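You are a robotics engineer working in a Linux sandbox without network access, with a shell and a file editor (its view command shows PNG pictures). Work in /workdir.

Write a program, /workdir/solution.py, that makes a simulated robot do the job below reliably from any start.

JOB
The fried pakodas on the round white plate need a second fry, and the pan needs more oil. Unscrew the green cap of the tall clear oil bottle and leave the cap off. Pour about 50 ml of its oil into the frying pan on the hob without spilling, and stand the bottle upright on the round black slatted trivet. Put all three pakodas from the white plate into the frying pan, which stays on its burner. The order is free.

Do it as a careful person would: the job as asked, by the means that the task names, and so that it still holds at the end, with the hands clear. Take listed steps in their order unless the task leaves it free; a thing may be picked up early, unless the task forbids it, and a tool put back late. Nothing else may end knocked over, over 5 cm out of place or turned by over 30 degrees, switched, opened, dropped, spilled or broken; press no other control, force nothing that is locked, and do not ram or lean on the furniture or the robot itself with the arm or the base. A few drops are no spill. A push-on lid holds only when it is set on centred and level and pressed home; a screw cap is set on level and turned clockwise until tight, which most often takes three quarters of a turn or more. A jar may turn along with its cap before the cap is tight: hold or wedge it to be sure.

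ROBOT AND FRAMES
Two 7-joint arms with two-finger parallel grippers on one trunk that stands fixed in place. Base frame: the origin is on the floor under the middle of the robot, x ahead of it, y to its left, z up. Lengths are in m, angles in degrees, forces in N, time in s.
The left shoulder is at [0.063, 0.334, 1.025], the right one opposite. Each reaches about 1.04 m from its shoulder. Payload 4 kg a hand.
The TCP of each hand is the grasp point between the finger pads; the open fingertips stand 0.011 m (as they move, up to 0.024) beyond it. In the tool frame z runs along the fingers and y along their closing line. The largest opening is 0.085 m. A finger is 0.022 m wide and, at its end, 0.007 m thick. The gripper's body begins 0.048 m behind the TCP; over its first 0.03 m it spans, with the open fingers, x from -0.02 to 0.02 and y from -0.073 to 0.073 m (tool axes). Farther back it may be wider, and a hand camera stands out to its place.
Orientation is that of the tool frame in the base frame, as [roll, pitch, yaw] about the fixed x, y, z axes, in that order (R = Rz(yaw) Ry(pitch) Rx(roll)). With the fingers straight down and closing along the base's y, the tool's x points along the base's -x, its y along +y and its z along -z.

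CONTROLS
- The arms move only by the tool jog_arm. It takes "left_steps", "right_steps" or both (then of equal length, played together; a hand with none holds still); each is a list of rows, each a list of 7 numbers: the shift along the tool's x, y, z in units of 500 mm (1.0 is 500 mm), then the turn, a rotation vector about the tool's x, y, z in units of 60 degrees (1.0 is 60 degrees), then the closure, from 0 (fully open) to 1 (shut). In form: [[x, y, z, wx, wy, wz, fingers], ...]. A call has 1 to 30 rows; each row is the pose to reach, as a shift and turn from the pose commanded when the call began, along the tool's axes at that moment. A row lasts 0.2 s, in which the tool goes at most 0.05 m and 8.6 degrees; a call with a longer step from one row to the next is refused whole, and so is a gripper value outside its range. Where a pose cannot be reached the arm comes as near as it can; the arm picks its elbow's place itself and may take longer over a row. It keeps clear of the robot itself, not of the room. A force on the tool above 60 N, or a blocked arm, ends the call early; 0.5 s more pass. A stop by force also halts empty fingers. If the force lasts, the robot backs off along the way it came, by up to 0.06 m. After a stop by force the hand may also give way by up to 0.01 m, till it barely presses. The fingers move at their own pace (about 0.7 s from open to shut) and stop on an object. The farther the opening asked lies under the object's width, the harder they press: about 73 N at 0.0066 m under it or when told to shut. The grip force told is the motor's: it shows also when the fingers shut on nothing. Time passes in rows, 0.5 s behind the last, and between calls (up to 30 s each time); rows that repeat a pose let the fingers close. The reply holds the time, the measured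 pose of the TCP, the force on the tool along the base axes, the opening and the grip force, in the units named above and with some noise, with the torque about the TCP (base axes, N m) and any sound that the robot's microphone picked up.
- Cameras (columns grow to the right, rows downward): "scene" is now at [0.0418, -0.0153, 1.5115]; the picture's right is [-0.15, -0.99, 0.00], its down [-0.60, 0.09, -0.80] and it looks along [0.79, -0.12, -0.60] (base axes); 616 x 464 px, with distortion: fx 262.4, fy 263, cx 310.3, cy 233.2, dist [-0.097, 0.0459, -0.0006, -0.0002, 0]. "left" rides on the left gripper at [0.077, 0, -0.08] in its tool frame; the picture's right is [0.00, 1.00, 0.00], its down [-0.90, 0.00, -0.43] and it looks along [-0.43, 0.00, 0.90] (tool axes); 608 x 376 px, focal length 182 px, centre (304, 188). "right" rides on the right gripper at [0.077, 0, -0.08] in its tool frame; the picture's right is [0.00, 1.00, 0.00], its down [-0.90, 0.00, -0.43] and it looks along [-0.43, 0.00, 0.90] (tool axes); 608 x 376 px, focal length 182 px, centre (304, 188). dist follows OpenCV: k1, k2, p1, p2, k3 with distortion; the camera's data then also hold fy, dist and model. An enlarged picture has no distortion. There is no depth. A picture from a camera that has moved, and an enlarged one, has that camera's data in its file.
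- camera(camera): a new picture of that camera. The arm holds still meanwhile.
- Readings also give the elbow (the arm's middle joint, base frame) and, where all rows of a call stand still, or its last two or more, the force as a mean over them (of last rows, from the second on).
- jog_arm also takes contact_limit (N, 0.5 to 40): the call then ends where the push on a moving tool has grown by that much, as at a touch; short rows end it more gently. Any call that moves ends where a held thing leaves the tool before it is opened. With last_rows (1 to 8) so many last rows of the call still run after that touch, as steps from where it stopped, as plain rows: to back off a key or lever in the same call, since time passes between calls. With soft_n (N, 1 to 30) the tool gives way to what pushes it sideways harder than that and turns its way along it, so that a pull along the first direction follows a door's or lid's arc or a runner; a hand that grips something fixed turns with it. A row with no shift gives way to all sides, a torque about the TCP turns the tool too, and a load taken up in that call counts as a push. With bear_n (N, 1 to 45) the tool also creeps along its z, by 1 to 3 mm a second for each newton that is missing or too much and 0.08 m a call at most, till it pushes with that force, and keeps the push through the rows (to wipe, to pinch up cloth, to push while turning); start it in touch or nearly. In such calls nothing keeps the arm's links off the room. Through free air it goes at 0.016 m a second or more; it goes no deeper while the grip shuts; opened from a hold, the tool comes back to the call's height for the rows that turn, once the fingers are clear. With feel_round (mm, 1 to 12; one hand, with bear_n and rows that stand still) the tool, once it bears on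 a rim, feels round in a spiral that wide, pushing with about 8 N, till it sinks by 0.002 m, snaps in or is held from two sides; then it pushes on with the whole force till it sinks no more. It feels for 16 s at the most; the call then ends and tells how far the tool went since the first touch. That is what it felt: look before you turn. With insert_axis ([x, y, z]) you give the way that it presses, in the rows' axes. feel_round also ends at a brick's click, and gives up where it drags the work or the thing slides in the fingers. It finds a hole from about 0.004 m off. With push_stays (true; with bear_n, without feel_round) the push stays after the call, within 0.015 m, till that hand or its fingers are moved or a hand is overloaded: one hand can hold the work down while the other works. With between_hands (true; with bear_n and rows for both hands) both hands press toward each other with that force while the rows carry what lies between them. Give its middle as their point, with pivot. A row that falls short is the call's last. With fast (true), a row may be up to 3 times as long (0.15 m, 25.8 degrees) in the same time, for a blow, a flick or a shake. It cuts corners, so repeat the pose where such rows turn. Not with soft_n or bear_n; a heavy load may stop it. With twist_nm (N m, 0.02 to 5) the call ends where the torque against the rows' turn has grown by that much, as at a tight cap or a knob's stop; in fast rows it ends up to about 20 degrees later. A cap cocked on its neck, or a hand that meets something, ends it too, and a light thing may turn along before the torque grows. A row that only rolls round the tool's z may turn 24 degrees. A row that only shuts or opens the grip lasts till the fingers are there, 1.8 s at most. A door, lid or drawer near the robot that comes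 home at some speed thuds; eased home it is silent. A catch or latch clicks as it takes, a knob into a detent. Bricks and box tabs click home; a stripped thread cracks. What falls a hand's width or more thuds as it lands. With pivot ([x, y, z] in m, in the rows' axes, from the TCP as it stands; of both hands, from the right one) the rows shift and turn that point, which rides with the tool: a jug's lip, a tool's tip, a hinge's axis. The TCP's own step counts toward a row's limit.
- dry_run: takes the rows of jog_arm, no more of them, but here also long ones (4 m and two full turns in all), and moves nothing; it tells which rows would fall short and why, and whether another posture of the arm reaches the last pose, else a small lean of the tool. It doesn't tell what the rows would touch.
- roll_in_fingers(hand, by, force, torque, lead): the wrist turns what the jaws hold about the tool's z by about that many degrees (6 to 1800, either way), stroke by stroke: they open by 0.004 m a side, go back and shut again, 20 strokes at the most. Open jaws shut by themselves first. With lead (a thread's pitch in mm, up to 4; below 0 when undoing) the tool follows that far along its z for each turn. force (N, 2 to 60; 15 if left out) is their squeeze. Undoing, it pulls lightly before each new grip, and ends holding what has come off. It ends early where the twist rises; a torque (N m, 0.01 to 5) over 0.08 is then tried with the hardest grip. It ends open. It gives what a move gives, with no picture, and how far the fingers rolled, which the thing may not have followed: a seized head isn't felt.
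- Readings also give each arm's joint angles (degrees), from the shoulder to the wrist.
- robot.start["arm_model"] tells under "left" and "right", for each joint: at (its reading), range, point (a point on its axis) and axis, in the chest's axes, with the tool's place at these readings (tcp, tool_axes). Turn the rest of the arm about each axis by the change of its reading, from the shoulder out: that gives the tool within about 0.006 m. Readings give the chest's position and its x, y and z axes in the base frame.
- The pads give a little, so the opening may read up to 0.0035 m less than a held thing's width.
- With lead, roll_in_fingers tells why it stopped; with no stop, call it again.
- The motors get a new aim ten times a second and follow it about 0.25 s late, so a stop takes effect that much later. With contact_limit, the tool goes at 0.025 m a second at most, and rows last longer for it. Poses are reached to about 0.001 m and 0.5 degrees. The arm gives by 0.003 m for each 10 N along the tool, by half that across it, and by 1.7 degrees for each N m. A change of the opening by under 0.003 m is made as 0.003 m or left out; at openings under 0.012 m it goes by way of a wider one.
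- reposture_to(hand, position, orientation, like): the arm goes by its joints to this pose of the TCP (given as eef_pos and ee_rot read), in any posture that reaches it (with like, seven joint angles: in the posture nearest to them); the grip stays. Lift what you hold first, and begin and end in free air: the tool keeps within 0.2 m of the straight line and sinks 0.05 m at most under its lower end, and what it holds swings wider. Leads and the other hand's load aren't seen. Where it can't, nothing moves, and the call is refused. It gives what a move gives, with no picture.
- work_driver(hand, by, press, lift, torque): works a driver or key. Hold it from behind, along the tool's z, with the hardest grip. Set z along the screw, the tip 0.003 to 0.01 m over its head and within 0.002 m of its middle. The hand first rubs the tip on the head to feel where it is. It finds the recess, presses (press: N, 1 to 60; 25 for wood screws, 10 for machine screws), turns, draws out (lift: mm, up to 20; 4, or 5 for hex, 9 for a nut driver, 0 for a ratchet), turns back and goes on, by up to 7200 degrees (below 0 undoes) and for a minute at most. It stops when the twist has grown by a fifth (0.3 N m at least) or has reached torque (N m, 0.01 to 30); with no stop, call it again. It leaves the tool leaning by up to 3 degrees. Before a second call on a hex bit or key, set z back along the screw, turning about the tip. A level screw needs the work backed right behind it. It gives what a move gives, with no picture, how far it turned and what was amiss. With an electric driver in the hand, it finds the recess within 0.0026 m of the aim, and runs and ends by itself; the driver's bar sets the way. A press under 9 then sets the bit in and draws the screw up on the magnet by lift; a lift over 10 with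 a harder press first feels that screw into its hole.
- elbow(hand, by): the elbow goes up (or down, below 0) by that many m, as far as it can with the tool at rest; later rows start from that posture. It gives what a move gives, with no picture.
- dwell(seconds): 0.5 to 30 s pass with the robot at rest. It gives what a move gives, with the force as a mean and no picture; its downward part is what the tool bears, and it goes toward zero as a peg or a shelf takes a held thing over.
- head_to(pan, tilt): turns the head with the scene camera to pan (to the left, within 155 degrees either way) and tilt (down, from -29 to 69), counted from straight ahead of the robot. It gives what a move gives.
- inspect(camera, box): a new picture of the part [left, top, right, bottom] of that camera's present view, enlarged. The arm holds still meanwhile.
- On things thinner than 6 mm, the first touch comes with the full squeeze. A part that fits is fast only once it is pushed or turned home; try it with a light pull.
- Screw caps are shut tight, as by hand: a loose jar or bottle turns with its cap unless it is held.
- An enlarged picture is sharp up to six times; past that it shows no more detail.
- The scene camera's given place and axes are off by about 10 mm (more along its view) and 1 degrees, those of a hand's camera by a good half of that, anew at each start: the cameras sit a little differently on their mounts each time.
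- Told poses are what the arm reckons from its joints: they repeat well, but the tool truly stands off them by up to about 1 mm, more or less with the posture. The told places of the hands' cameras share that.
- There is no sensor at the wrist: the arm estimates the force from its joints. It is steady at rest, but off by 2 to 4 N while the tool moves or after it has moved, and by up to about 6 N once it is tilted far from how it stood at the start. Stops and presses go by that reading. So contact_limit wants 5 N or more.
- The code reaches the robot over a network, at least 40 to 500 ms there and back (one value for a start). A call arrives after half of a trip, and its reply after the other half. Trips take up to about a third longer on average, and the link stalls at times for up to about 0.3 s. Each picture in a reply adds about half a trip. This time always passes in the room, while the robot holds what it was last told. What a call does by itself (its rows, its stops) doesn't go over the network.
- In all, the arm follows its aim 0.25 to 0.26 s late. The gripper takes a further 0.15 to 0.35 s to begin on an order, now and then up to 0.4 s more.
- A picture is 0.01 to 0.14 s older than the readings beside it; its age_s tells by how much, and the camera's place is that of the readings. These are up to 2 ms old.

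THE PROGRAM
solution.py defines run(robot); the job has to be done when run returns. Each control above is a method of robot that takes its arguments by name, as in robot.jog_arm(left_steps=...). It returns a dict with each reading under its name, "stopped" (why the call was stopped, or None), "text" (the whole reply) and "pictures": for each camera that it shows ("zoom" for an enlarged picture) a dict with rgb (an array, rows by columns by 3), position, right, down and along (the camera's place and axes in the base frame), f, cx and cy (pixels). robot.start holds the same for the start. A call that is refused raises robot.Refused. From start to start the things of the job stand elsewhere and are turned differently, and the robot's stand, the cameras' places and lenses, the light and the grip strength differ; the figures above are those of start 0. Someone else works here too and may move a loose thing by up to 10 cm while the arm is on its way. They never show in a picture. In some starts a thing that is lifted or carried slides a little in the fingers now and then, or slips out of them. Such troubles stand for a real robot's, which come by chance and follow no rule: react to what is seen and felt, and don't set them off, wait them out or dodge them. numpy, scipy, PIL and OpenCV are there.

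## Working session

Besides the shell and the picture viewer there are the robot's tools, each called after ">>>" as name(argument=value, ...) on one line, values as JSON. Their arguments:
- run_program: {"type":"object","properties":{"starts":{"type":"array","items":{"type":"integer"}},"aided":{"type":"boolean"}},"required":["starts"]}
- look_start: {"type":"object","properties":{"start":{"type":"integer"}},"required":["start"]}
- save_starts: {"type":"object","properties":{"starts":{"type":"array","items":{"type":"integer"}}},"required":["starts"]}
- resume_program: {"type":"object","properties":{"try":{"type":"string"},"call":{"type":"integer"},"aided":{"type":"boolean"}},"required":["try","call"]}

Start 0 reads:
t: 0.0
left_eef_pos: [0.3648, 0.0936, 1.2539]
left_ee_rot: [180.0, 0.0, -180.0]
left_wrist_force: [0.0, 0.0, 0.0]
left_moment: [0.0, 0.0, 0.0]
left_grip_width: 0.0851
left_gripper_force: 0.1
left_joint angles: [36.9, 13.7, -1.0, 52.0, 0.3, 114.4, 142.1]
left_elbow: [0.1429, 0.2749, 1.434]
right_eef_pos: [0.3247, -0.1896, 1.2539]
right_ee_rot: [-180.0, 0.0, 180.0]
right_wrist_force: [0.0, 0.0, 0.0]
right_moment: [0.0, 0.0, 0.0]
right_grip_width: 0.0851
right_gripper_force: 0.0
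right_joint angles: [26.6, 1.2, -1.1, 66.8, 0.0, 112.1, 152.3]
right_elbow: [0.0699, -0.331, 1.4449]
chest position: [-0.0001, -0.0001, 1.0246]
chest axes: [[1.0, -0.0002, 0.0], [0.0002, 1.0, 0.0], [0.0, 0.0, 1.0]]
head pan, tilt: [-8.9, 37.0]
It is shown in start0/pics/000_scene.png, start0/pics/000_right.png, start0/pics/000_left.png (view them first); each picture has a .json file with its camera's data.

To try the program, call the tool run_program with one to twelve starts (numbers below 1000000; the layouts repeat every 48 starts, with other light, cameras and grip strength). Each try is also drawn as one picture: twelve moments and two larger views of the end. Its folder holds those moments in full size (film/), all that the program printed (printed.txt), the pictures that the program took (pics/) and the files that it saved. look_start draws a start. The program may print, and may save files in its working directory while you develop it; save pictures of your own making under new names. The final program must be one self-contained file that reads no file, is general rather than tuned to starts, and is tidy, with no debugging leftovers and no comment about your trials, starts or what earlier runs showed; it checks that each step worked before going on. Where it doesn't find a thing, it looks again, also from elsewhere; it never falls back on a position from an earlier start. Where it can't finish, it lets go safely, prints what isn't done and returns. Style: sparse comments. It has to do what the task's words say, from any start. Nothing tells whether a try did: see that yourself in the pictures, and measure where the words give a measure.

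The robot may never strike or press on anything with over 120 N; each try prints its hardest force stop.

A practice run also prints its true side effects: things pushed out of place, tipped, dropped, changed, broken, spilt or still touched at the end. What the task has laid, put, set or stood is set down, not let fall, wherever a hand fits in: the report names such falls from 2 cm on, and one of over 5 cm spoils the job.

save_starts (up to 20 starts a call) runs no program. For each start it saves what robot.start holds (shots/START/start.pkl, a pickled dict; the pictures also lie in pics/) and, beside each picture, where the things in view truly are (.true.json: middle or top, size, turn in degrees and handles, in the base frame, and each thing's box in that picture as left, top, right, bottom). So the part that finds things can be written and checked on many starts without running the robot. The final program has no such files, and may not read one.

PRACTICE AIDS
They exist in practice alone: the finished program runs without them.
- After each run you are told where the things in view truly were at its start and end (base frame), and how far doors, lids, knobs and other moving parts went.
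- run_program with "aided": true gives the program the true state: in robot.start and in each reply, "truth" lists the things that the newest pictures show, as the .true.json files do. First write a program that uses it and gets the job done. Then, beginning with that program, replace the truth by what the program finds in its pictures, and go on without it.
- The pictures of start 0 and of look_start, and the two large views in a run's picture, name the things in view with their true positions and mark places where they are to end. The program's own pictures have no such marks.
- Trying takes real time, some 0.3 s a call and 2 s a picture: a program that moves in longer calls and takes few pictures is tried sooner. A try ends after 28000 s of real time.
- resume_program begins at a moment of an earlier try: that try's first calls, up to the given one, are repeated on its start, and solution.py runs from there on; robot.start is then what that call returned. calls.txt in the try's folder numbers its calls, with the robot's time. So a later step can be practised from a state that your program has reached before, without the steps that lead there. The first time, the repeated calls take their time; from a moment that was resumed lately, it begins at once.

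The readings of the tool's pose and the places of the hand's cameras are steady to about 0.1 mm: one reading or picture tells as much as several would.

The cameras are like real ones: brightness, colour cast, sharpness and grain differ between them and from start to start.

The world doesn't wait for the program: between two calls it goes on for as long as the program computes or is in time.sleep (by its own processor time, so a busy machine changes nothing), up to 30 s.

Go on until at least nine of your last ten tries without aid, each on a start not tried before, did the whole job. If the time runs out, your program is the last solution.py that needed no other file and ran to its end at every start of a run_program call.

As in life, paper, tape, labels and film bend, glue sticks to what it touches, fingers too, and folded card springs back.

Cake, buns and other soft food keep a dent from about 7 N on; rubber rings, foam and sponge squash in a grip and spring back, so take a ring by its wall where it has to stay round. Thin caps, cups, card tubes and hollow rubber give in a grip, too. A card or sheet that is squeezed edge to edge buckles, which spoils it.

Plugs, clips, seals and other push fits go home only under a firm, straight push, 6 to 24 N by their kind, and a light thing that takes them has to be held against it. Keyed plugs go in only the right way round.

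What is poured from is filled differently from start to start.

```bash
cd /workdir; ls -laR . | head -50; cat start0/pics/*.json; nproc; free -g; python3 -V
```

```text
.:
total 16
drwxr-xr-x  4 agent agent 4096 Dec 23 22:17 .
drwxr-xr-x 22 root  root  4096 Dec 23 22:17 ..
drwxr-xr-x  2 agent agent 4096 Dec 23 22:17 pics
drwxr-xr-x  3 agent agent 4096 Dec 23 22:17 start0

./pics:
total 8
drwxr-xr-x 2 agent agent 4096 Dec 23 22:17 .
drwxr-xr-x 4 agent agent 4096 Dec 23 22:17 ..

./start0:
total 12
drwxr-xr-x 3 agent agent 4096 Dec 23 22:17 .
drwxr-xr-x 4 agent agent 4096 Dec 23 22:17 ..
drwxr-xr-x 2 agent agent 4096 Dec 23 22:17 pics

./start0/pics:
total 1168
drwxr-xr-x 2 agent agent   4096 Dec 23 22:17 .
drwxr-xr-x 3 agent agent   4096 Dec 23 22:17 ..
-rw-r--r-- 1 agent agent    194 Jan  1  1970 000_left.json
-rw-r--r-- 1 agent agent 348082 Jan  1  1970 000_left.png
-rw-r--r-- 1 agent agent    198 Jan  1  1970 000_right.json
-rw-r--r-- 1 agent agent 350329 Jan  1  1970 000_right.png
-rw-r--r-- 1 agent agent    278 Jan  1  1970 000_scene.json
-rw-r--r-- 1 agent agent 471192 Jan  1  1970 000_scene.png
{"position": [0.2868, 0.0935, 1.3346], "right": [-0.0, 1.0, -0.0005], "down": [0.9028, 0.0003, 0.4302], "along": [0.4302, -0.0004, -0.9028], "f": 181.5, "cx": 304.0, "cy": 188.0, "age_s": 0.113}{"position": [0.2481, -0.1899, 1.3353], "right": [0.0005, 1.0, -0.0009], "down": [0.9028, -0.0001, 0.4301], "along": [0.4301, -0.0009, -0.9028], "f": 181.5, "cx": 304.0, "cy": 188.0, "age_s": 0.108}{"position": [0.0418, -0.0153, 1.5115], "right": [-0.1541, -0.9881, 0.0], "down": [-0.5951, 0.0928, -0.7983], "along": [0.7888, -0.123, -0.6023], "f": 262.4, "cx": 310.3, "cy": 233.2, "fy": 263.0, "dist": [-0.097, 0.0459, -0.0006, -0.0002, 0], "model": "radial", "age_s": 0.089}2
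               total        used        free      shared  buff/cache   available
Mem:               3           0           3           0           0           3
Swap:              0           0           0
Python 3.13.15
```

View /workdir/start0/pics/000_scene.png

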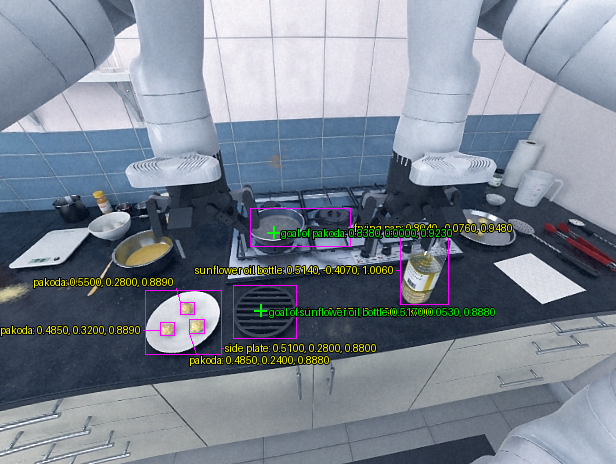

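View /workdir/start0/pics/000_right.png

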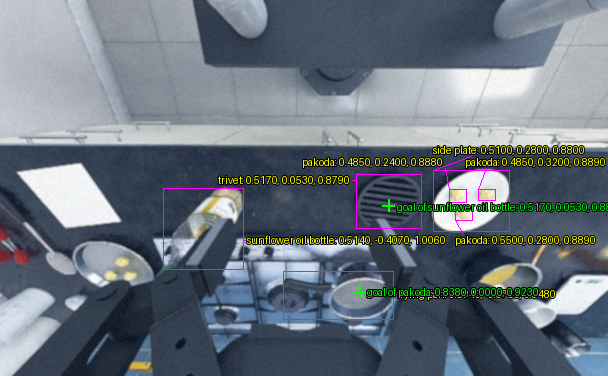

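View /workdir/start0/pics/000_left.png

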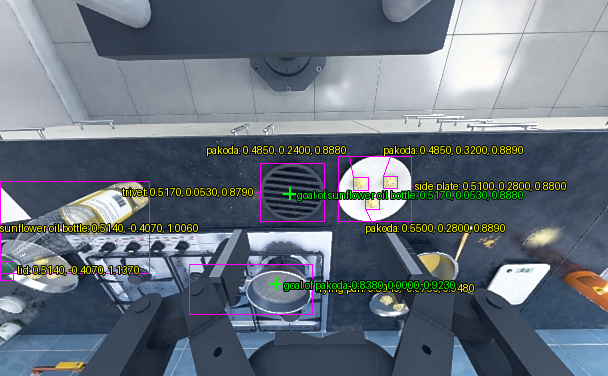

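>>> save_starts(starts=[0,1,2,3,4,5,6,7,8,9,10,11,12,13,14,15,16,17,18,19])

```text
shots/0: start.pkl, pics/000_scene.true.json, pics/000_right.true.json, pics/000_left.true.json
shots/1: start.pkl, pics/000_scene.true.json, pics/000_right.true.json, pics/000_left.true.json
shots/2: start.pkl, pics/000_scene.true.json, pics/000_right.true.json, pics/000_left.true.json
shots/3: start.pkl, pics/000_scene.true.json, pics/000_right.true.json, pics/000_left.true.json
shots/4: start.pkl, pics/000_scene.true.json, pics/000_right.true.json, pics/000_left.true.json
shots/5: start.pkl, pics/000_scene.true.json, pics/000_right.true.json, pics/000_left.true.json
shots/6: start.pkl, pics/000_scene.true.json, pics/000_right.true.json, pics/000_left.true.json
shots/7: start.pkl, pics/000_scene.true.json, pics/000_right.true.json, pics/000_left.true.json
shots/8: start.pkl, pics/000_scene.true.json, pics/000_right.true.json, pics/000_left.true.json
shots/9: start.pkl, pics/000_scene.true.json, pics/000_right.true.json, pics/000_left.true.json
shots/10: start.pkl, pics/000_scene.true.json, pics/000_right.true.json, pics/000_left.true.json
shots/11: start.pkl, pics/000_scene.true.json, pics/000_right.true.json, pics/000_left.true.json
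shots/12: start.pkl, pics/000_scene.true.json, pics/000_right.true.json, pics/000_left.true.json
shots/13: start.pkl, pics/000_scene.true.json, pics/000_right.true.json, pics/000_left.true.json
shots/14: start.pkl, pics/000_scene.true.json, pics/000_right.true.json, pics/000_left.true.json
shots/15: start.pkl, pics/000_scene.true.json, pics/000_right.true.json, pics/000_left.true.json
shots/16: start.pkl, pics/000_scene.true.json, pics/000_right.true.json, pics/000_left.true.json
shots/17: start.pkl, pics/000_scene.true.json, pics/000_right.true.json, pics/000_left.true.json
shots/18: start.pkl, pics/000_scene.true.json, pics/000_right.true.json, pics/000_left.true.json
shots/19: start.pkl, pics/000_scene.true.json, pics/000_right.true.json, pics/000_left.true.json
```

>>> look_start(start=1)

```text
t: 0.0
left_eef_pos: [0.3475, 0.1434, 1.2542]
left_ee_rot: [-180.0, 0.0, 179.9]
left_wrist_force: [0.0, 0.0, 0.0]
left_moment: [0.0, 0.0, 0.0]
left_grip_width: 0.0853
left_gripper_force: 0.1
left_joint angles: [23.8, 7.7, -11.4, 59.8, 1.6, 112.8, 145.6]
left_elbow: [0.112, 0.3129, 1.442]
right_eef_pos: [0.3273, -0.1852, 1.2542]
right_ee_rot: [180.0, 0.0, 180.0]
right_wrist_force: [0.0, 0.0, 0.0]
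right_moment: [0.0, 0.0, 0.0]
right_grip_width: 0.0853
right_gripper_force: 0.0
right_joint angles: [29.2, 1.7, 1.1, 66.2, 0.0, 112.1, 151.8]
right_elbow: [0.073, -0.329, 1.4449]
chest position: [0.0, 0.0001, 1.0249]
chest axes: [[1.0, -0.0002, 0.0], [0.0002, 1.0, 0.0], [0.0, 0.0, 1.0]]
head pan, tilt: [-11.4, 51.1]
pictures: runs/002_start1/pics/000_scene.png, runs/002_start1/pics/000_right.png, runs/002_start1/pics/000_left.png
```

```bash
cd /workdir; ls -R . | head -40; cat shots/0/pics/000_scene.true.json; echo; cat shots/0/pics/000_left.true.json; python3 -c "
import pickle
d=pickle.load(open('shots/0/start.pkl','rb'))
for k,v in d.items():
    if k=='pictures':
        for c,p in v.items(): print(c,{a:(b if a!='rgb' else b.shape) for a,b in p.items()})
    else: print(k,repr(v))
"
```

```text
.:
pics
runs
shots
start0

./pics:

./runs:
002_start1

./runs/002_start1:
pics

./runs/002_start1/pics:
000_left.json
000_left.png
000_right.json
000_right.png
000_scene.json
000_scene.png

./shots:
0
1
10
11
12
13
14
15
16
17
18
19
2
3
4
5
6
{"time_s": 0.0, "things": [{"name": "sunflower oil bottle", "centre": [0.514, -0.407, 1.006], "size": [0.08, 0.08, 0.273], "yaw": 91.0, "tilt": 0, "foot_top_z": [0.87, 1.143], "box": [400, 236, 448, 304]}, {"name": "frying pan", "centre": [0.804, -0.076, 0.948], "size": [0.37, 0.205, 0.065], "yaw": -114.0, "tilt": 0, "foot_top_z": [0.916, 0.981], "handles": [[0.759, -0.178, 0.968]], "box": [250, 208, 350, 246]}, {"name": "trivet", "top": [0.517, 0.053, 0.888], "size": [0.122, 0.122], "yaw": -98.0}, {"name": "pakoda", "centre": [0.485, 0.32, 0.889], "size": [0.037, 0.032, 0.025], "yaw": -90.0, "tilt": 0, "foot_top_z": [0.876, 0.901], "box": [160, 322, 174, 335]}, {"name": "pakoda", "centre": [0.485, 0.24, 0.888], "size": [0.038, 0.033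, 0.023], "yaw": -90.0, "tilt": 0, "foot_top_z": [0.876, 0.9], "box": [189, 319, 204, 333]}, {"name": "pakoda", "centre": [0.55, 0.28, 0.889], "size": [0.036, 0.031, 0.025], "yaw": -90.0, "tilt": 0, "foot_top_z": [0.876, 0.901], "box": [180, 302, 194, 314]}, {"name": "lid", "centre": [0.514, -0.407, 1.137], "size": [0.037, 0.037, 0.018], "yaw": 91.0, "tilt": 0, "foot_top_z": [1.128, 1.146]}, {"name": "trivet", "centre": [0.517, 0.053, 0.879], "size": [0.18, 0.18, 0.018], "yaw": -98.0, "tilt": 0, "foot_top_z": [0.87, 0.888], "box": [233, 285, 296, 338]}, {"name": "side plate", "centre": [0.51, 0.28, 0.88], "size": [0.2, 0.197, 0.02], "yaw": -90.0, "tilt": 0, "foot_top_z": [0.87, 0.89], "box": [145, 290, 221, 354]}]}
{"time_s": 0.0, "things": [{"name": "sunflower oil bottle", "centre": [0.514, -0.407, 1.006], "size": [0.08, 0.08, 0.273], "yaw": 91.0, "tilt": 0, "foot_top_z": [0.87, 1.143], "box": [0, 181, 149, 273]}, {"name": "frying pan", "centre": [0.804, -0.076, 0.948], "size": [0.37, 0.205, 0.065], "yaw": -114.0, "tilt": 0, "foot_top_z": [0.916, 0.981], "handles": [[0.759, -0.178, 0.968]], "box": [189, 264, 312, 314]}, {"name": "trivet", "top": [0.517, 0.053, 0.888], "size": [0.122, 0.122], "yaw": -98.0}, {"name": "pakoda", "centre": [0.485, 0.32, 0.889], "size": [0.037, 0.032, 0.025], "yaw": -90.0, "tilt": 0, "foot_top_z": [0.876, 0.901], "box": [383, 176, 397, 188]}, {"name": "pakoda", "centre": [0.485, 0.24, 0.888], "size": [0.038, 0.033, 0.023], "yaw": -90.0, "tilt": 0, "foot_top_z": [0.876, 0.9], "box": [353, 177, 368, 190]}, {"name": "pakoda", "centre": [0.55, 0.28, 0.889], "size": [0.036, 0.031, 0.025], "yaw": -90.0, "tilt": 0, "foot_top_z": [0.876, 0.901], "box": [365, 197, 379, 209]}, {"name": "lid", "centre": [0.514, -0.407, 1.137], "size": [0.037, 0.037, 0.018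], "yaw": 91.0, "tilt": 0, "foot_top_z": [1.128, 1.146], "box": [0, 261, 13, 280]}, {"name": "trivet", "centre": [0.517, 0.053, 0.879], "size": [0.18, 0.18, 0.018], "yaw": -98.0, "tilt": 0, "foot_top_z": [0.87, 0.888], "box": [260, 163, 324, 221]}, {"name": "side plate", "centre": [0.51, 0.28, 0.88], "size": [0.2, 0.197, 0.02], "yaw": -90.0, "tilt": 0, "foot_top_z": [0.87, 0.89], "box": [338, 156, 411, 221]}]}stopped None
text 't: 0.0\nleft_eef_pos: [0.3648, 0.0936, 1.2539]\nleft_ee_rot: [180.0, 0.0, -180.0]\nleft_wrist_force: [0.0, 0.0, 0.0]\nleft_moment: [0.0, 0.0, 0.0]\nleft_grip_width: 0.0851\nleft_gripper_force: 0.1\nleft_joint angles: [36.9, 13.7, -1.0, 52.0, 0.3, 114.4, 142.1]\nleft_elbow: [0.1429, 0.2749, 1.434]\nright_eef_pos: [0.3247, -0.1896, 1.2539]\nright_ee_rot: [-180.0, 0.0, 180.0]\nright_wrist_force: [0.0, 0.0, 0.0]\nright_moment: [0.0, 0.0, 0.0]\nright_grip_width: 0.0851\nright_gripper_force: 0.0\nright_joint angles: [26.6, 1.2, -1.1, 66.8, 0.0, 112.1, 152.3]\nright_elbow: [0.0699, -0.331, 1.4449]\nchest position: [-0.0001, -0.0001, 1.0246]\nchest axes: [[1.0, -0.0002, 0.0], [0.0002, 1.0, 0.0], [0.0, 0.0, 1.0]]\nhead pan, tilt: [-8.9, 37.0]'
t 0.0
left_eef_pos [0.3648, 0.0936, 1.2539]
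left_ee_rot [180.0, 0.0, -180.0]
left_wrist_force [0.0, 0.0, 0.0]
left_moment [0.0, 0.0, 0.0]
left_grip_width 0.0851
left_gripper_force 0.1
left_joint angles [36.9, 13.7, -1.0, 52.0, 0.3, 114.4, 142.1]
left_elbow [0.1429, 0.2749, 1.434]
right_eef_pos [0.3247, -0.1896, 1.2539]
right_ee_rot [-180.0, 0.0, 180.0]
right_wrist_force [0.0, 0.0, 0.0]
right_moment [0.0, 0.0, 0.0]
right_grip_width 0.0851
right_gripper_force 0.0
right_joint angles [26.6, 1.2, -1.1, 66.8, 0.0, 112.1, 152.3]
right_elbow [0.0699, -0.331, 1.4449]
chest position [-0.0001, -0.0001, 1.0246]
chest axes [[1.0, -0.0002, 0.0], [0.0002, 1.0, 0.0], [0.0, 0.0, 1.0]]
head pan, tilt [-8.9, 37.0]
scene {'position': array([ 0.0418, -0.0153,  1.5115]), 'right': array([-0.1541, -0.9881,  0.    ]), 'down': array([-0.5951,  0.0928, -0.7983]), 'along': array([ 0.7888, -0.123 , -0.6023]), 'f': 262.4, 'cx': 310.3, 'cy': 233.2, 'fy': 263.0, 'dist': array([-0.097 ,  0.0459, -0.0006, -0.0002,  0.    ]), 'model': 'radial', 'age_s': 0.089, 'rgb': (464, 616, 3)}
right {'position': array([ 0.2481, -0.1899,  1.3353]), 'right': array([ 5.e-04,  1.e+00, -9.e-04]), 'down': array([ 9.028e-01, -1.000e-04,  4.301e-01]), 'along': array([ 4.301e-01, -9.000e-04, -9.028e-01]), 'f': 181.5, 'cx': 304.0, 'cy': 188.0, 'age_s': 0.108, 'rgb': (376, 608, 3)}
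left {'position': array([0.2868, 0.0935, 1.3346]), 'right': array([-0.e+00,  1.e+00, -5.e-04]), 'down': array([9.028e-01, 3.000e-04, 4.302e-01]), 'along': array([ 4.302e-01, -4.000e-04, -9.028e-01]), 'f': 181.5, 'cx': 304.0, 'cy': 188.0, 'age_s': 0.113, 'rgb': (376, 608, 3)}
arm_model {'left': {'at': [36.95, 13.67, -1.01, 51.96, 0.27, 114.39, 142.13], 'range': [[-175.0, 175.0], [-126.0, 126.0], [-175.0, 175.0], [2.0, 145.0], [-175.0, 175.0], [-117.0, 117.0], [-175.0, 175.0]], 'point': [[0.06, 0.33, -0.1284], [0.0632, 0.3343, 0.0], [0.1068, 0.3095, 0.2044], [0.1426, 0.2746, 0.4089], [0.2887, 0.1531, 0.4949], [0.3648, 0.0938, 0.5386], [0.3647, 0.0937, 0.3711]], 'axis': [[0.0, 0.0, -1.0], [0.6011, 0.7992, 0.0], [0.1889, -0.1421, 0.9717], [0.6147, 0.7887, -0.0042], [0.7195, -0.5586, 0.4126], [0.6132, 0.79, 0.0001], [-0.0002, 0.0003, -1.0]], 'slides': [False, False, False, False, False, False, False], 'tcp': [0.3646, 0.0938, 0.2291], 'tool_axes': [[-1.0, -0.0009, 0.0002], [-0.0009, 1.0, 0.0003], [-0.0002, 0.0003, -1.0]]}, 'right': {'at': [26.57, 1.18, -1.15, 66.78, 0.01, 112.06, 152.3], 'range': [[-175.0, 175.0], [-126.0, 126.0], [-175.0, 175.0], [2.0, 145.0], [-175.0, 175.0], [-117.0, 117.0], [-175.0, 175.0]], 'point': [[0.06, -0.33, -0.1284], [0.0624, -0.3348, 0.0], [0.0691, -0.3386, 0.2103], [0.07, -0.331, 0.4207], [0.2381, -0.2355, 0.4989], [0.3249, -0.1897, 0.5386], [0.3248, -0.1895, 0.3712]], 'axis': [[0.0, 0.0, 1.0], [-0.4474, 0.8944, 0.0], [-0.0184, -0.0092, -0.9998], [-0.4652, 0.8852, 0.0004], [-0.8206, -0.4311, -0.3753], [-0.4651, 0.8853, 0.0002], [0.0004, 0.0, 1.0]], 'slides': [False, False, False, False, False, False, False], 'tcp': [0.3248, -0.1895, 0.2291], 'tool_axes': [[-1.0, -0.0003, 0.0004], [-0.0003, 1.0, 0.0], [-0.0004, 0.0, -1.0]]}}
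```

View /workdir/runs/002_start1/pics/000_scene.png

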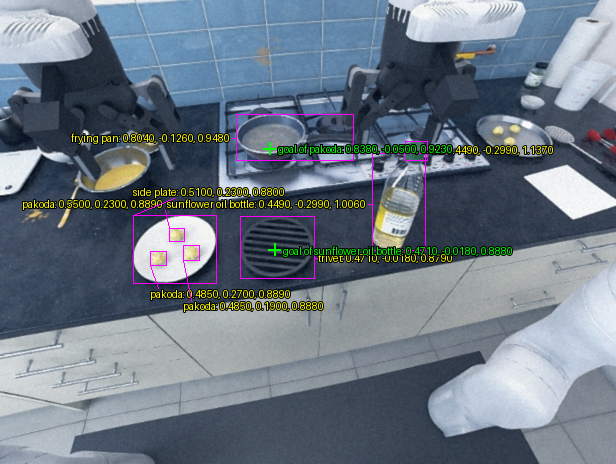

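>>> save_starts(starts=[20,21,22,23,24,25,26,27,28,29,30,31,32,33,34,35,36,37,38,39])

```text
shots/20: start.pkl, pics/000_scene.true.json, pics/000_right.true.json, pics/000_left.true.json
shots/21: start.pkl, pics/000_scene.true.json, pics/000_right.true.json, pics/000_left.true.json
shots/22: start.pkl, pics/000_scene.true.json, pics/000_right.true.json, pics/000_left.true.json
shots/23: start.pkl, pics/000_scene.true.json, pics/000_right.true.json, pics/000_left.true.json
shots/24: start.pkl, pics/000_scene.true.json, pics/000_right.true.json, pics/000_left.true.json
shots/25: start.pkl, pics/000_scene.true.json, pics/000_right.true.json, pics/000_left.true.json
shots/26: start.pkl, pics/000_scene.true.json, pics/000_right.true.json, pics/000_left.true.json
shots/27: start.pkl, pics/000_scene.true.json, pics/000_right.true.json, pics/000_left.true.json
shots/28: start.pkl, pics/000_scene.true.json, pics/000_right.true.json, pics/000_left.true.json
shots/29: start.pkl, pics/000_scene.true.json, pics/000_right.true.json, pics/000_left.true.json
shots/30: start.pkl, pics/000_scene.true.json, pics/000_right.true.json, pics/000_left.true.json
shots/31: start.pkl, pics/000_scene.true.json, pics/000_right.true.json, pics/000_left.true.json
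shots/32: start.pkl, pics/000_scene.true.json, pics/000_right.true.json, pics/000_left.true.json
shots/33: start.pkl, pics/000_scene.true.json, pics/000_right.true.json, pics/000_left.true.json
shots/34: start.pkl, pics/000_scene.true.json, pics/000_right.true.json, pics/000_left.true.json
shots/35: start.pkl, pics/000_scene.true.json, pics/000_right.true.json, pics/000_left.true.json
shots/36: start.pkl, pics/000_scene.true.json, pics/000_right.true.json, pics/000_left.true.json
shots/37: start.pkl, pics/000_scene.true.json, pics/000_right.true.json, pics/000_left.true.json
shots/38: start.pkl, pics/000_scene.true.json, pics/000_right.true.json, pics/000_left.true.json
shots/39: start.pkl, pics/000_scene.true.json, pics/000_right.true.json, pics/000_left.true.json
```

>>> save_starts(starts=[40,41,42,43,44,45,46,47])

```text
shots/40: start.pkl, pics/000_scene.true.json, pics/000_right.true.json, pics/000_left.true.json
shots/41: start.pkl, pics/000_scene.true.json, pics/000_right.true.json, pics/000_left.true.json
shots/42: start.pkl, pics/000_scene.true.json, pics/000_right.true.json, pics/000_left.true.json
shots/43: start.pkl, pics/000_scene.true.json, pics/000_right.true.json, pics/000_left.true.json
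shots/44: start.pkl, pics/000_scene.true.json, pics/000_right.true.json, pics/000_left.true.json
shots/45: start.pkl, pics/000_scene.true.json, pics/000_right.true.json, pics/000_left.true.json
shots/46: start.pkl, pics/000_scene.true.json, pics/000_right.true.json, pics/000_left.true.json
shots/47: start.pkl, pics/000_scene.true.json, pics/000_right.true.json, pics/000_left.true.json
```

```bash
cd /workdir; cat > tab.py <<'E'
import json,pickle,glob
for s in range(48):
    T={}
    for c in ('scene','left','right'):
        for t in json.load(open(f'shots/{s}/pics/000_{c}.true.json'))['things']:
            if 'centre' in t: T[(t['name'],tuple(t['centre']))]=t
    d=pickle.load(open(f'shots/{s}/start.pkl','rb'))
    g=lambda n:[t for k,t in T.items() if k[0]==n]
    b=g('sunflower oil bottle')[0];p=g('frying pan')[0];tr=g('trivet')[0];pl=g('side plate')[0]
    print(s,'B',b['centre'][:2],b['size'][0],b['foot_top_z'],b['yaw'],'P',p['centre'][:2],p['yaw'],'T',tr['centre'][:2],'Pl',pl['centre'][:2],pl['yaw'],len(g('pakoda')),d['head pan, tilt'],d['left_eef_pos'],d['right_eef_pos'],d['chest position'][2])
E
python3 tab.py
```

```text
0 B [0.514, -0.407] 0.08 [0.87, 1.143] 91.0 P [0.804, -0.076] -114.0 T [0.517, 0.053] Pl [0.51, 0.28] -90.0 3 [-8.9, 37.0] [0.3648, 0.0936, 1.2539] [0.3247, -0.1896, 1.2539] 1.0246
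1 B [0.449, -0.299] 0.08 [0.87, 1.143] 147.0 P [0.804, -0.126] -114.0 T [0.471, -0.018] Pl [0.51, 0.23] -90.0 3 [-11.4, 51.1] [0.3475, 0.1434, 1.2542] [0.3273, -0.1852, 1.2542] 1.0249
2 B [0.536, -0.222] 0.08 [0.87, 1.143] -56.0 P [0.804, -0.076] -114.0 T [0.518, 0.021] Pl [0.51, 0.28] -90.0 3 [-5.1, 42.0] [0.3285, 0.1829, 1.2539] [0.3488, -0.1397, 1.2541] 1.0248
3 B [0.415, -0.327] 0.08 [0.87, 1.143] -111.0 P [0.804, -0.126] -114.0 T [0.547, -0.062] Pl [0.51, 0.23] -90.0 3 [-8.7, 39.5] [0.3463, 0.1468, 1.2537] [0.3298, -0.181, 1.2536] 1.0248
4 B [0.491, -0.426] 0.08 [0.87, 1.143] -175.0 P [0.854, -0.126] -114.0 T [0.536, -0.006] Pl [0.56, 0.23] -90.0 3 [-15.0, 35.9] [0.3527, 0.1316, 1.254] [0.3276, -0.1848, 1.2545] 1.0249Traceback (most recent call last):
  File "/workdir/tab.py", line 9, in <module>
    b=g('sunflower oil bottle')[0];p=g('frying pan')[0];tr=g('trivet')[0];pl=g('side plate')[0]
                                                           ~~~~~~~~~~~^^^
IndexError: list index out of range
```

```bash
cd /workdir; cat > tab.py <<'E'
import json,pickle,glob
for s in range(48):
    T={}
    for c in ('scene','left','right'):
        for t in json.load(open(f'shots/{s}/pics/000_{c}.true.json'))['things']:
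            if 'centre' in t: T[(t['name'],tuple(t['centre']))]=t
    d=pickle.load(open(f'shots/{s}/start.pkl','rb'))
    g=lambda n:[t for k,t in T.items() if k[0]==n] or [dict(centre=[None]*3,size=[0],foot_top_z=0,yaw=0)]
    b=g('sunflower oil bottle')[0];p=g('frying pan')[0];tr=g('trivet')[0];pl=g('side plate')[0]
    print(s,'B',b['centre'][:2],b['size'][0],b['foot_top_z'],'P',p['centre'][:2],p['yaw'],'T',tr['centre'][:2],'Pl',pl['centre'][:2],pl['yaw'],len(g('pakoda')),d['head pan, tilt'],d['chest position'][2], set(k[0] for k in T)-{'sunflower oil bottle','frying pan','trivet','side plate','pakoda','lid'} or '')
E
python3 tab.py
```

```text
0 B [0.514, -0.407] 0.08 [0.87, 1.143] P [0.804, -0.076] -114.0 T [0.517, 0.053] Pl [0.51, 0.28] -90.0 3 [-8.9, 37.0] 1.0246 
1 B [0.449, -0.299] 0.08 [0.87, 1.143] P [0.804, -0.126] -114.0 T [0.471, -0.018] Pl [0.51, 0.23] -90.0 3 [-11.4, 51.1] 1.0249 
2 B [0.536, -0.222] 0.08 [0.87, 1.143] P [0.804, -0.076] -114.0 T [0.518, 0.021] Pl [0.51, 0.28] -90.0 3 [-5.1, 42.0] 1.0248 
3 B [0.415, -0.327] 0.08 [0.87, 1.143] P [0.804, -0.126] -114.0 T [0.547, -0.062] Pl [0.51, 0.23] -90.0 3 [-8.7, 39.5] 1.0248 
4 B [0.491, -0.426] 0.08 [0.87, 1.143] P [0.854, -0.126] -114.0 T [0.536, -0.006] Pl [0.56, 0.23] -90.0 3 [-15.0, 35.9] 1.0249 
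5 B [0.549, -0.44] 0.08 [0.87, 1.143] P [0.804, -0.176] -114.0 T [None, None] Pl [0.51, 0.18] -90.0 3 [-10.8, 45.3] 1.0247 
6 B [0.647, -0.511] 0.08 [0.87, 1.143] P [0.854, -0.176] -114.0 T [None, None] Pl [0.56, 0.18] -90.0 3 [-14.4, 44.1] 1.0249 
7 B [0.509, -0.381] 0.08 [0.87, 1.143] P [0.754, -0.126] -114.0 T [0.483, -0.07] Pl [0.46, 0.23] -90.0 3 [-11.7, 41.5] 1.0248 
8 B [0.408, -0.21] 0.08 [0.87, 1.143] P [0.804, -0.076] -114.0 T [0.529, 0.012] Pl [0.51, 0.28] -90.0 3 [4.7, 52.0] 1.0248 
9 B [0.524, -0.454] 0.08 [0.87, 1.143] P [0.754, -0.126] -114.0 T [0.378, -0.055] Pl [0.46, 0.23] -90.0 3 [-10.4, 41.7] 1.025 
10 B [0.416, -0.265] 0.08 [0.87, 1.143] P [0.804, -0.076] -114.0 T [0.543, -0.018] Pl [0.51, 0.28] -90.0 3 [-3.7, 45.0] 1.0249 
11 B [0.469, -0.253] 0.08 [0.87, 1.143] P [0.854, -0.176] -114.0 T [0.577, -0.092] Pl [0.56, 0.18] -90.0 3 [-4.5, 41.6] 1.0247 
12 B [0.581, -0.372] 0.08 [0.87, 1.143] P [0.854, -0.076] -114.0 T [0.515, 0.004] Pl [None, None] 0 3 [-5.2, 45.5] 1.0247 
13 B [0.548, -0.32] 0.08 [0.87, 1.143] P [0.804, -0.076] -114.0 T [0.44, 0.055] Pl [0.51, 0.28] -90.0 3 [-5.7, 46.2] 1.0248 
14 B [0.48, -0.468] 0.08 [0.87, 1.143] P [0.804, -0.176] -114.0 T [0.493, -0.213] Pl [0.51, 0.18] -90.0 3 [-17.7, 38.8] 1.0247 
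15 B [0.435, -0.448] 0.08 [0.87, 1.143] P [0.754, -0.126] -114.0 T [0.438, -0.259] Pl [0.46, 0.23] -90.0 3 [-13.3, 40.6] 1.0248 
16 B [0.468, -0.434] 0.08 [0.87, 1.143] P [0.804, -0.176] -114.0 T [0.521, -0.036] Pl [0.51, 0.18] -90.0 3 [-13.1, 49.0] 1.0248 
17 B [0.511, -0.222] 0.08 [0.87, 1.143] P [0.804, -0.126] -114.0 T [0.481, -0.01] Pl [0.51, 0.23] -90.0 3 [-12.2, 38.2] 1.0248 
18 B [0.525, -0.524] 0.08 [0.87, 1.143] P [0.804, -0.176] -114.0 T [0.511, -0.071] Pl [0.51, 0.18] -90.0 3 [-18.4, 44.3] 1.025 
19 B [0.6, -0.233] 0.08 [0.87, 1.143] P [0.854, -0.076] -114.0 T [0.484, -0.024] Pl [None, None] 0 3 [-2.8, 48.2] 1.0249 
20 B [0.477, -0.258] 0.08 [0.87, 1.143] P [0.854, -0.126] -114.0 T [0.555, -0.011] Pl [0.56, 0.23] -90.0 3 [-7.0, 38.0] 1.0248 
21 B [0.346, -0.367] 0.08 [0.87, 1.143] P [0.754, -0.176] -114.0 T [0.452, -0.158] Pl [0.46, 0.18] -90.0 3 [-20.8, 41.3] 1.0247 
22 B [0.566, -0.265] 0.08 [0.87, 1.143] P [0.854, -0.176] -114.0 T [None, None] Pl [0.56, 0.18] -90.0 3 [-11.8, 36.6] 1.0247 
23 B [0.479, -0.41] 0.08 [0.87, 1.143] P [0.804, -0.126] -114.0 T [0.467, -0.013] Pl [0.51, 0.23] -90.0 3 [-14.8, 46.2] 1.0249 
24 B [0.456, -0.384] 0.08 [0.87, 1.143] P [0.854, -0.126] -114.0 T [None, None] Pl [0.56, 0.23] -90.0 3 [-7.9, 32.5] 1.0248 
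25 B [0.529, -0.461] 0.08 [0.87, 1.143] P [0.804, -0.176] -114.0 T [None, None] Pl [0.51, 0.18] -90.0 3 [-12.6, 45.7] 1.0249 
26 B [0.595, -0.348] 0.08 [0.87, 1.143] P [0.854, -0.126] -114.0 T [None, None] Pl [0.56, 0.23] -90.0 3 [-2.2, 37.5] 1.0248 
27 B [0.531, -0.449] 0.08 [0.87, 1.143] P [0.804, -0.126] -114.0 T [0.502, -0.249] Pl [0.51, 0.23] -90.0 3 [-11.2, 38.0] 1.0246 
28 B [0.399, -0.236] 0.08 [0.87, 1.143] P [0.754, -0.076] -114.0 T [0.462, -0.038] Pl [0.46, 0.28] -90.0 3 [-7.0, 49.0] 1.0249 
29 B [0.536, -0.293] 0.08 [0.87, 1.143] P [0.854, -0.126] -114.0 T [None, None] Pl [0.56, 0.23] -90.0 3 [-10.9, 36.6] 1.0249 
30 B [0.574, -0.466] 0.08 [0.87, 1.143] P [0.854, -0.126] -114.0 T [0.528, -0.073] Pl [None, None] 0 3 [-9.7, 36.3] 1.0249 
31 B [0.513, -0.238] 0.08 [0.87, 1.143] P [0.754, -0.126] -114.0 T [0.499, -0.009] Pl [0.46, 0.23] -90.0 3 [1.9, 49.8] 1.0249 
32 B [0.446, -0.529] 0.08 [0.87, 1.143] P [0.754, -0.176] -114.0 T [0.483, -0.219] Pl [0.46, 0.18] -90.0 3 [-15.5, 38.5] 1.0249 
33 B [0.355, -0.407] 0.08 [0.87, 1.143] P [0.754, -0.076] -114.0 T [0.476, -0.221] Pl [0.46, 0.28] -90.0 3 [-13.1, 49.4] 1.0248 
34 B [0.505, -0.45] 0.08 [0.87, 1.143] P [0.804, -0.176] -114.0 T [0.523, -0.173] Pl [0.51, 0.18] -90.0 3 [-16.5, 37.1] 1.0248 
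35 B [0.548, -0.304] 0.08 [0.87, 1.143] P [0.804, -0.126] -114.0 T [0.544, -0.055] Pl [0.51, 0.23] -90.0 3 [-9.2, 37.2] 1.0247 
36 B [0.564, -0.453] 0.08 [0.87, 1.143] P [0.854, -0.176] -114.0 T [None, None] Pl [0.56, 0.18] -90.0 3 [-12.5, 41.8] 1.0247 
37 B [0.406, -0.429] 0.08 [0.87, 1.143] P [0.754, -0.076] -114.0 T [0.458, -0.196] Pl [0.46, 0.28] -90.0 3 [-14.4, 47.2] 1.025 
38 B [0.569, -0.38] 0.08 [0.87, 1.143] P [0.854, -0.126] -114.0 T [0.505, -0.086] Pl [0.56, 0.23] -90.0 3 [-13.5, 40.6] 1.025 
39 B [0.402, -0.227] 0.08 [0.87, 1.143] P [0.804, -0.126] -114.0 T [0.525, -0.036] Pl [0.51, 0.23] -90.0 3 [-5.1, 45.6] 1.0247 
40 B [0.488, -0.265] 0.08 [0.87, 1.143] P [0.804, -0.076] -114.0 T [0.447, 0.03] Pl [0.51, 0.28] -90.0 3 [-7.1, 42.1] 1.0249 
41 B [0.49, -0.344] 0.08 [0.87, 1.143] P [0.854, -0.126] -114.0 T [None, None] Pl [0.56, 0.23] -90.0 3 [-11.2, 42.2] 1.0247 
42 B [0.5, -0.472] 0.08 [0.87, 1.143] P [0.804, -0.176] -114.0 T [0.434, -0.068] Pl [0.51, 0.18] -90.0 3 [-20.2, 51.3] 1.0249 
43 B [0.507, -0.346] 0.08 [0.87, 1.143] P [0.854, -0.076] -114.0 T [0.54, -0.05] Pl [None, None] 0 3 [-12.3, 35.4] 1.0247 
44 B [0.407, -0.449] 0.08 [0.87, 1.143] P [0.804, -0.126] -114.0 T [0.449, -0.05] Pl [0.51, 0.23] -90.0 3 [-17.7, 41.2] 1.0248 
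45 B [0.545, -0.22] 0.08 [0.87, 1.143] P [0.854, -0.076] -114.0 T [0.538, -0.036] Pl [None, None] 0 3 [2.5, 43.9] 1.0249 
46 B [0.459, -0.324] 0.08 [0.87, 1.143] P [0.854, -0.076] -114.0 T [0.499, 0.01] Pl [None, None] 0 3 [-5.3, 34.6] 1.0247 
47 B [0.438, -0.23] 0.08 [0.87, 1.143] P [0.804, -0.076] -114.0 T [0.478, 0.047] Pl [0.51, 0.28] -90.0 3 [-3.6, 50.4] 1.0248 
```

```bash
cd /workdir; ls shots/0/pics; python3 -c "
from PIL import Image
import pickle
ims=[Image.fromarray(pickle.load(open(f'shots/{s}/start.pkl','rb'))['pictures']['scene']['rgb']) for s in (8,21,33,42)]
W=Image.new('RGB',(616*2,464*2))
for i,m in enumerate(ims): W.paste(m,(616*(i%2),464*(i//2)))
W=W.resize((W.width*3//2,W.height*3//2),Image.LANCZOS); W.save('pics/m.png')
"
```

```text
000_left.json
000_left.png
000_left.true.json
000_right.json
000_right.png
000_right.true.json
000_scene.json
000_scene.png
000_scene.true.json
```

View /workdir/pics/m.png

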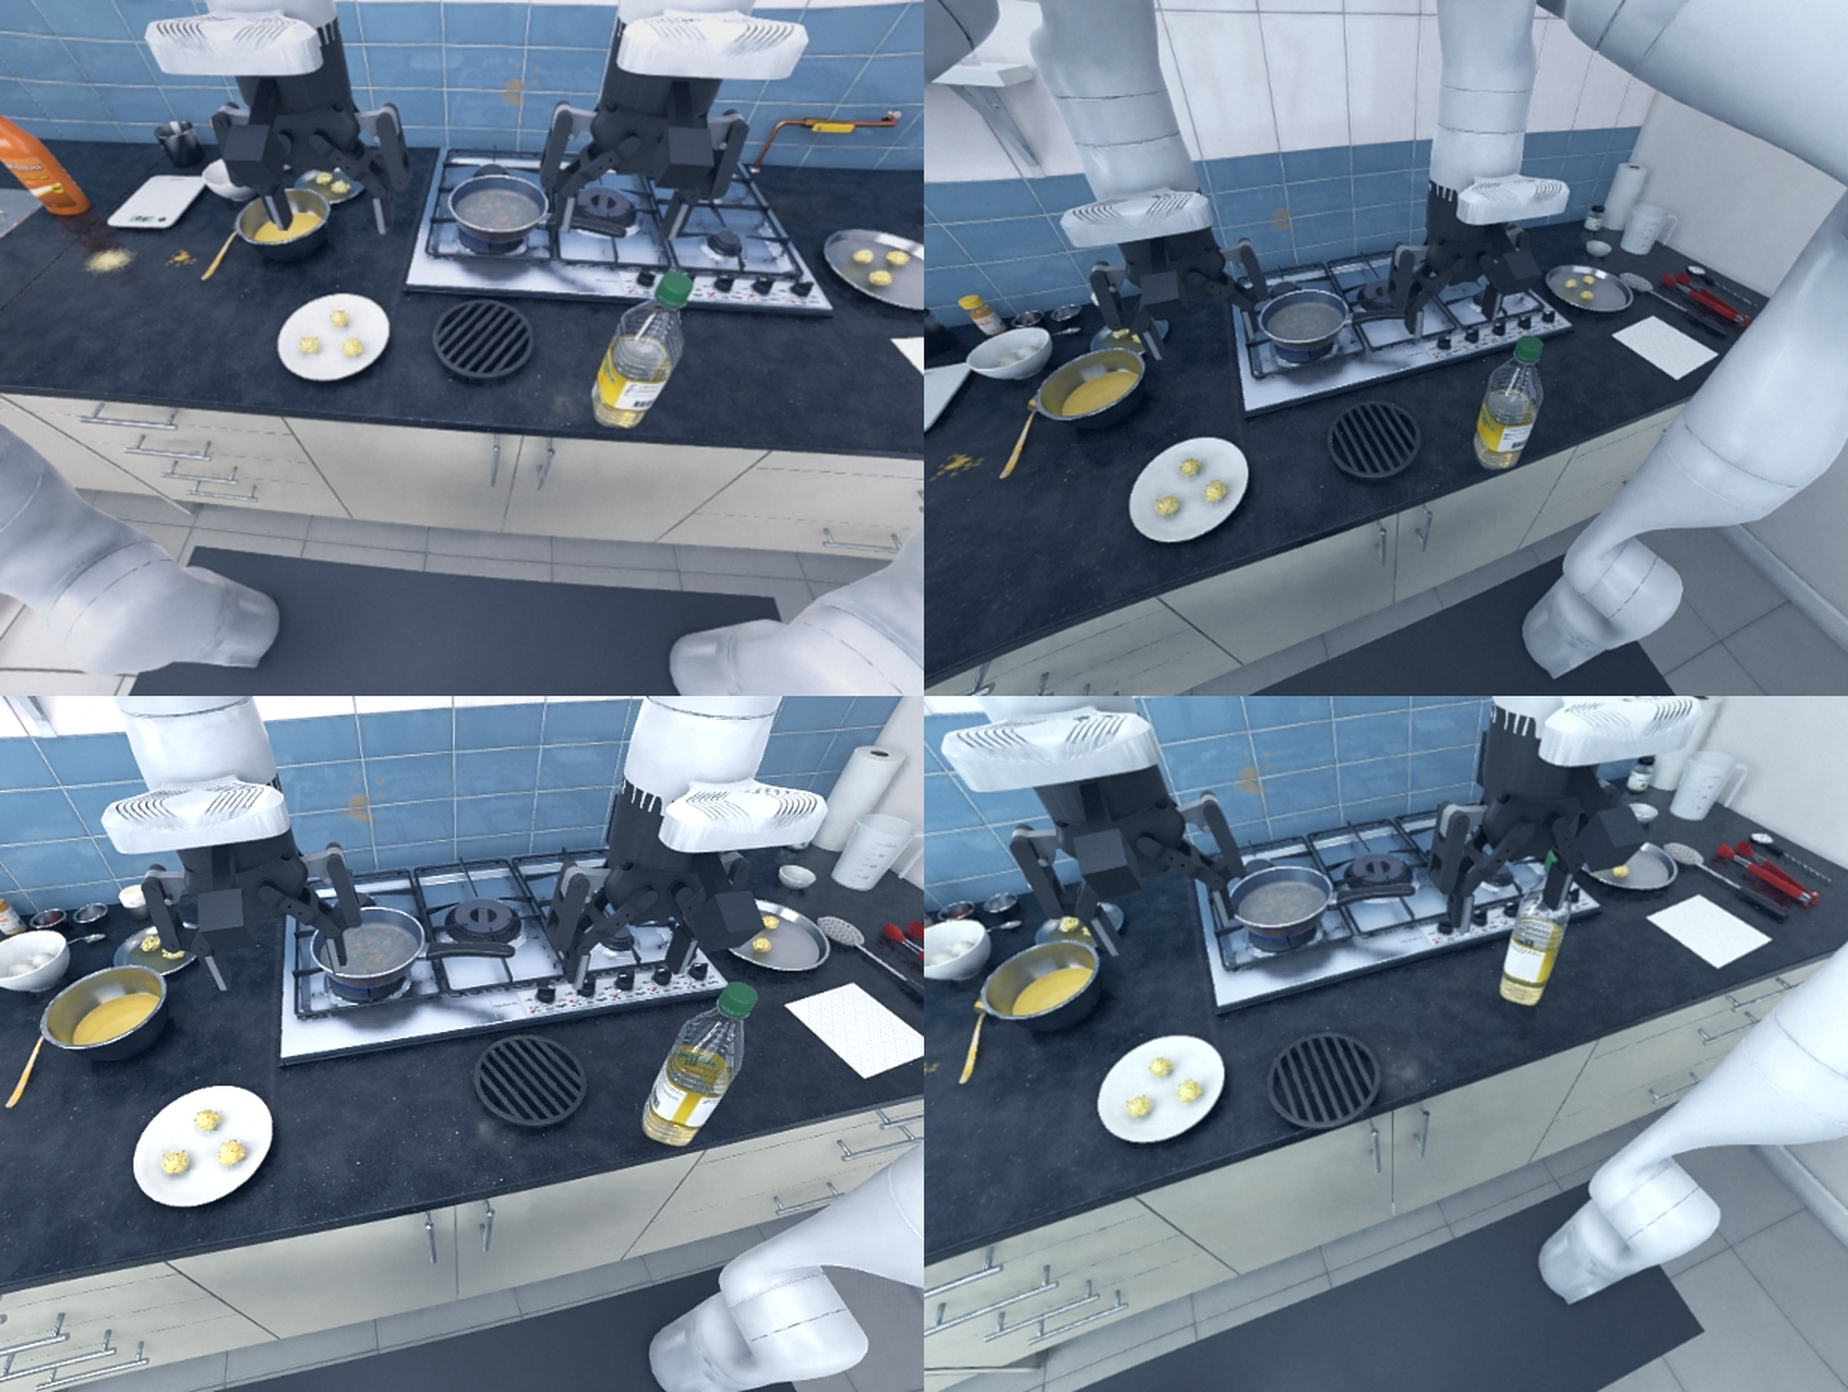

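```bash
cd /workdir; cat > solution.py <<'E'
import numpy as np, time
def proj(p,X):
    d=np.asarray(X)-p['position']; x,y,z=d@p['right'],d@p['down'],d@p['along']; x/=z;y/=z
    if 'dist' in p:
        k1,k2,p1,p2,k3=p['dist']; r=x*x+y*y; s=1+k1*r+k2*r*r
        x,y=x*s,y*s
    return p['cx']+p['f']*x,p['cy']+p.get('fy',p['f'])*y
def run(robot):
    T={t['name']:t for t in robot.start['truth'] if 'centre' in t}
    print(robot.start['truth'])
    print([a for a in dir(robot) if not a.startswith('_')])
    r=robot.jog_arm(left_steps=[[0,0.05*i,0,0,0,0,0] for i in range(1,13)],right_steps=[[0,0,-0.015*i,0,0,0,0] for i in range(1,13)])
    print(r['text'],r['pictures'].keys(), [k for k in r])
    r=robot.head_to(pan=-10,tilt=45)
    print(r['text'],r['pictures'].keys())
    r=robot.camera(camera='scene'); p=r['pictures']['scene']
    print(r['text'],r['pictures'].keys())
    for n,h in (('sunflower oil bottle',60),('frying pan',60),('side plate',45),('trivet',45)):
        u,v=proj(p,T[n]['centre'])
        r=robot.inspect(camera='scene',box=[int(u-h),int(v-h),int(u+h),int(v+h)])
        print(r['text'],{k:(v if k!='rgb' else v.shape) for k,v in r['pictures']['zoom'].items()})
    r=robot.dwell(seconds=1); print(r['text'])
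    r=robot.dry_run(right_steps=[[0,0,0.5,0,1,0,0]]); print(r)
E
```

```text
(no output)
```

>>> run_program(starts=[8], aided=true)

```text
start 8: the program ran to its end; ended at 8 s after 9 calls; force stops 0; side effects: none; picture: runs/005_start8/film.png
truly, at the start (base frame, m): sunflower oil bottle middle [0.408, -0.21, 1.006], turned 180.0 degrees; frying pan middle [0.804, -0.076, 0.948], turned -114.0 degrees; trivet top [0.529, 0.012, 0.888], turned 148.0 degrees; pakoda middle [0.485, 0.32, 0.889], turned -90.0 degrees; pakoda middle [0.485, 0.24, 0.888], turned -90.0 degrees; pakoda middle [0.55, 0.28, 0.889], turned -90.0 degrees; lid middle [0.408, -0.21, 1.137], turned 180.0 degrees; trivet middle [0.529, 0.012, 0.879], turned 148.0 degrees; side plate middle [0.51, 0.28, 0.88], turned -90.0 degrees
truly, at the end (base frame, m): sunflower oil bottle middle [0.408, -0.21, 1.006], turned 180.0 degrees; frying pan middle [0.804, -0.076, 0.948], turned -114.0 degrees; trivet top [0.529, 0.012, 0.888], turned 148.0 degrees; pakoda middle [0.485, 0.32, 0.889], turned -90.0 degrees; pakoda middle [0.485, 0.24, 0.888], turned -90.0 degrees; pakoda middle [0.55, 0.28, 0.889], turned -90.0 degrees; lid middle [0.408, -0.21, 1.137], turned 180.0 degrees; side plate middle [0.51, 0.28, 0.88], turned -90.0 degrees; trivet middle [0.529, 0.012, 0.879], turned 148.0 degrees
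': 525.7, 'cy': 51.8, 'age_s': 0.034, 'rgb': (462, 616, 3)}
t: 7.2
left_eef_pos: [0.3474, 0.2451, 1.2542]
left_ee_rot: [-179.9, 0.2, -180.0]
left_wrist_force: [-0.8, 0.5, 0.5]
left_mean force: [-0.79, 0.47, 0.45]
left_moment: [-0.16, -0.07, -0.05]
left_grip_width: 0.0853
left_gripper_force: 0.0
left_joint angles: [18.0, 0.9, 1.8, 67.0, 0.0, 111.9, 163.8]
left_elbow: [0.068, 0.3331, 1.445]
right_eef_pos: [0.3596, -0.1076, 1.2745]
right_ee_rot: [179.3, 0.6, -179.9]
right_wrist_force: [0.6, 0.8, -0.2]
right_mean force: [0.75, 0.78, -0.24]
right_moment: [-0.11, -0.17, 0.15]
right_grip_width: 0.0853
right_gripper_force: 0.1
right_joint angles: [33.7, 12.7, -3.8, 49.1, 0.7, 117.3, 143.0]
right_elbow: [0.1391, -0.2829, 1.4352]
chest position: [-0.0001, -0.0, 1.0248]
chest axes: [[1.0, 0.0, 0.0], [0.0, 1.0, 0.0], [0.0, 0.0, 1.0]]
head pan, tilt: [-10.0, 45.1]
{'stopped': None, 'text': 'right hand would fall short: row 1 (row 1: joint 6 at its end (1 is at the shoulder); short by 0.01 m and 3.0 degrees; another posture of the arm reaches the last pose)', 'right hand would fall short': 'row 1 (row 1: joint 6 at its end (1 is at the shoulder); short by 0.01 m and 3.0 degrees; another posture of the arm reaches the last pose)', 'truth': [{'name': 'sunflower oil bottle', 'centre': [0.408, -0.21, 1.006], 'size': [0.08, 0.08, 0.273], 'yaw': 180.0, 'tilt': 0, 'foot_top_z': [0.87, 1.143]}, {'name': 'frying pan', 'centre': [0.804, -0.076, 0.948], 'size': [0.37, 0.205, 0.065], 'yaw': -114.0, 'tilt': 0, 'foot_top_z': [0.916, 0.981], 'handles': [[0.759, -0.178, 0.968]]}, {'name': 'trivet', 'top': [0.529, 0.012, 0.888], 'size': [0.122, 0.122], 'yaw': 148.0}, {'name': 'pakoda', 'centre': [0.485, 0.32, 0.889], 'size': [0.037, 0.032, 0.025], 'yaw': -90.0, 'tilt': 0, 'foot_top_z': [0.876, 0.901]},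 {'name': 'pakoda', 'centre': [0.485, 0.24, 0.888], 'size': [0.038, 0.033, 0.023], 'yaw': -90.0, 'tilt': 0, 'foot_top_z': [0.876, 0.9]}, {'name': 'pakoda', 'centre': [0.55, 0.28, 0.889], 'size': [0.036, 0.031, 0.025], 'yaw': -90.0, 'tilt': 0, 'foot_top_z': [0.876, 0.901]}, {'name': 'lid', 'centre': [0.408, -0.21, 1.137], 'size': [0.037, 0.037, 0.018], 'yaw': 180.0, 'tilt': 0, 'foot_top_z': [1.128, 1.146]}, {'name': 'side plate', 'centre': [0.51, 0.28, 0.88], 'size': [0.2, 0.197, 0.02], 'yaw': -90.0, 'tilt': 0, 'foot_top_z': [0.87, 0.89]}, {'name': 'trivet', 'centre': [0.529, 0.012, 0.879], 'size': [0.18, 0.18, 0.018], 'yaw': 148.0, 'tilt': 0, 'foot_top_z': [0.87, 0.888]}], 'pictures': {}}
```

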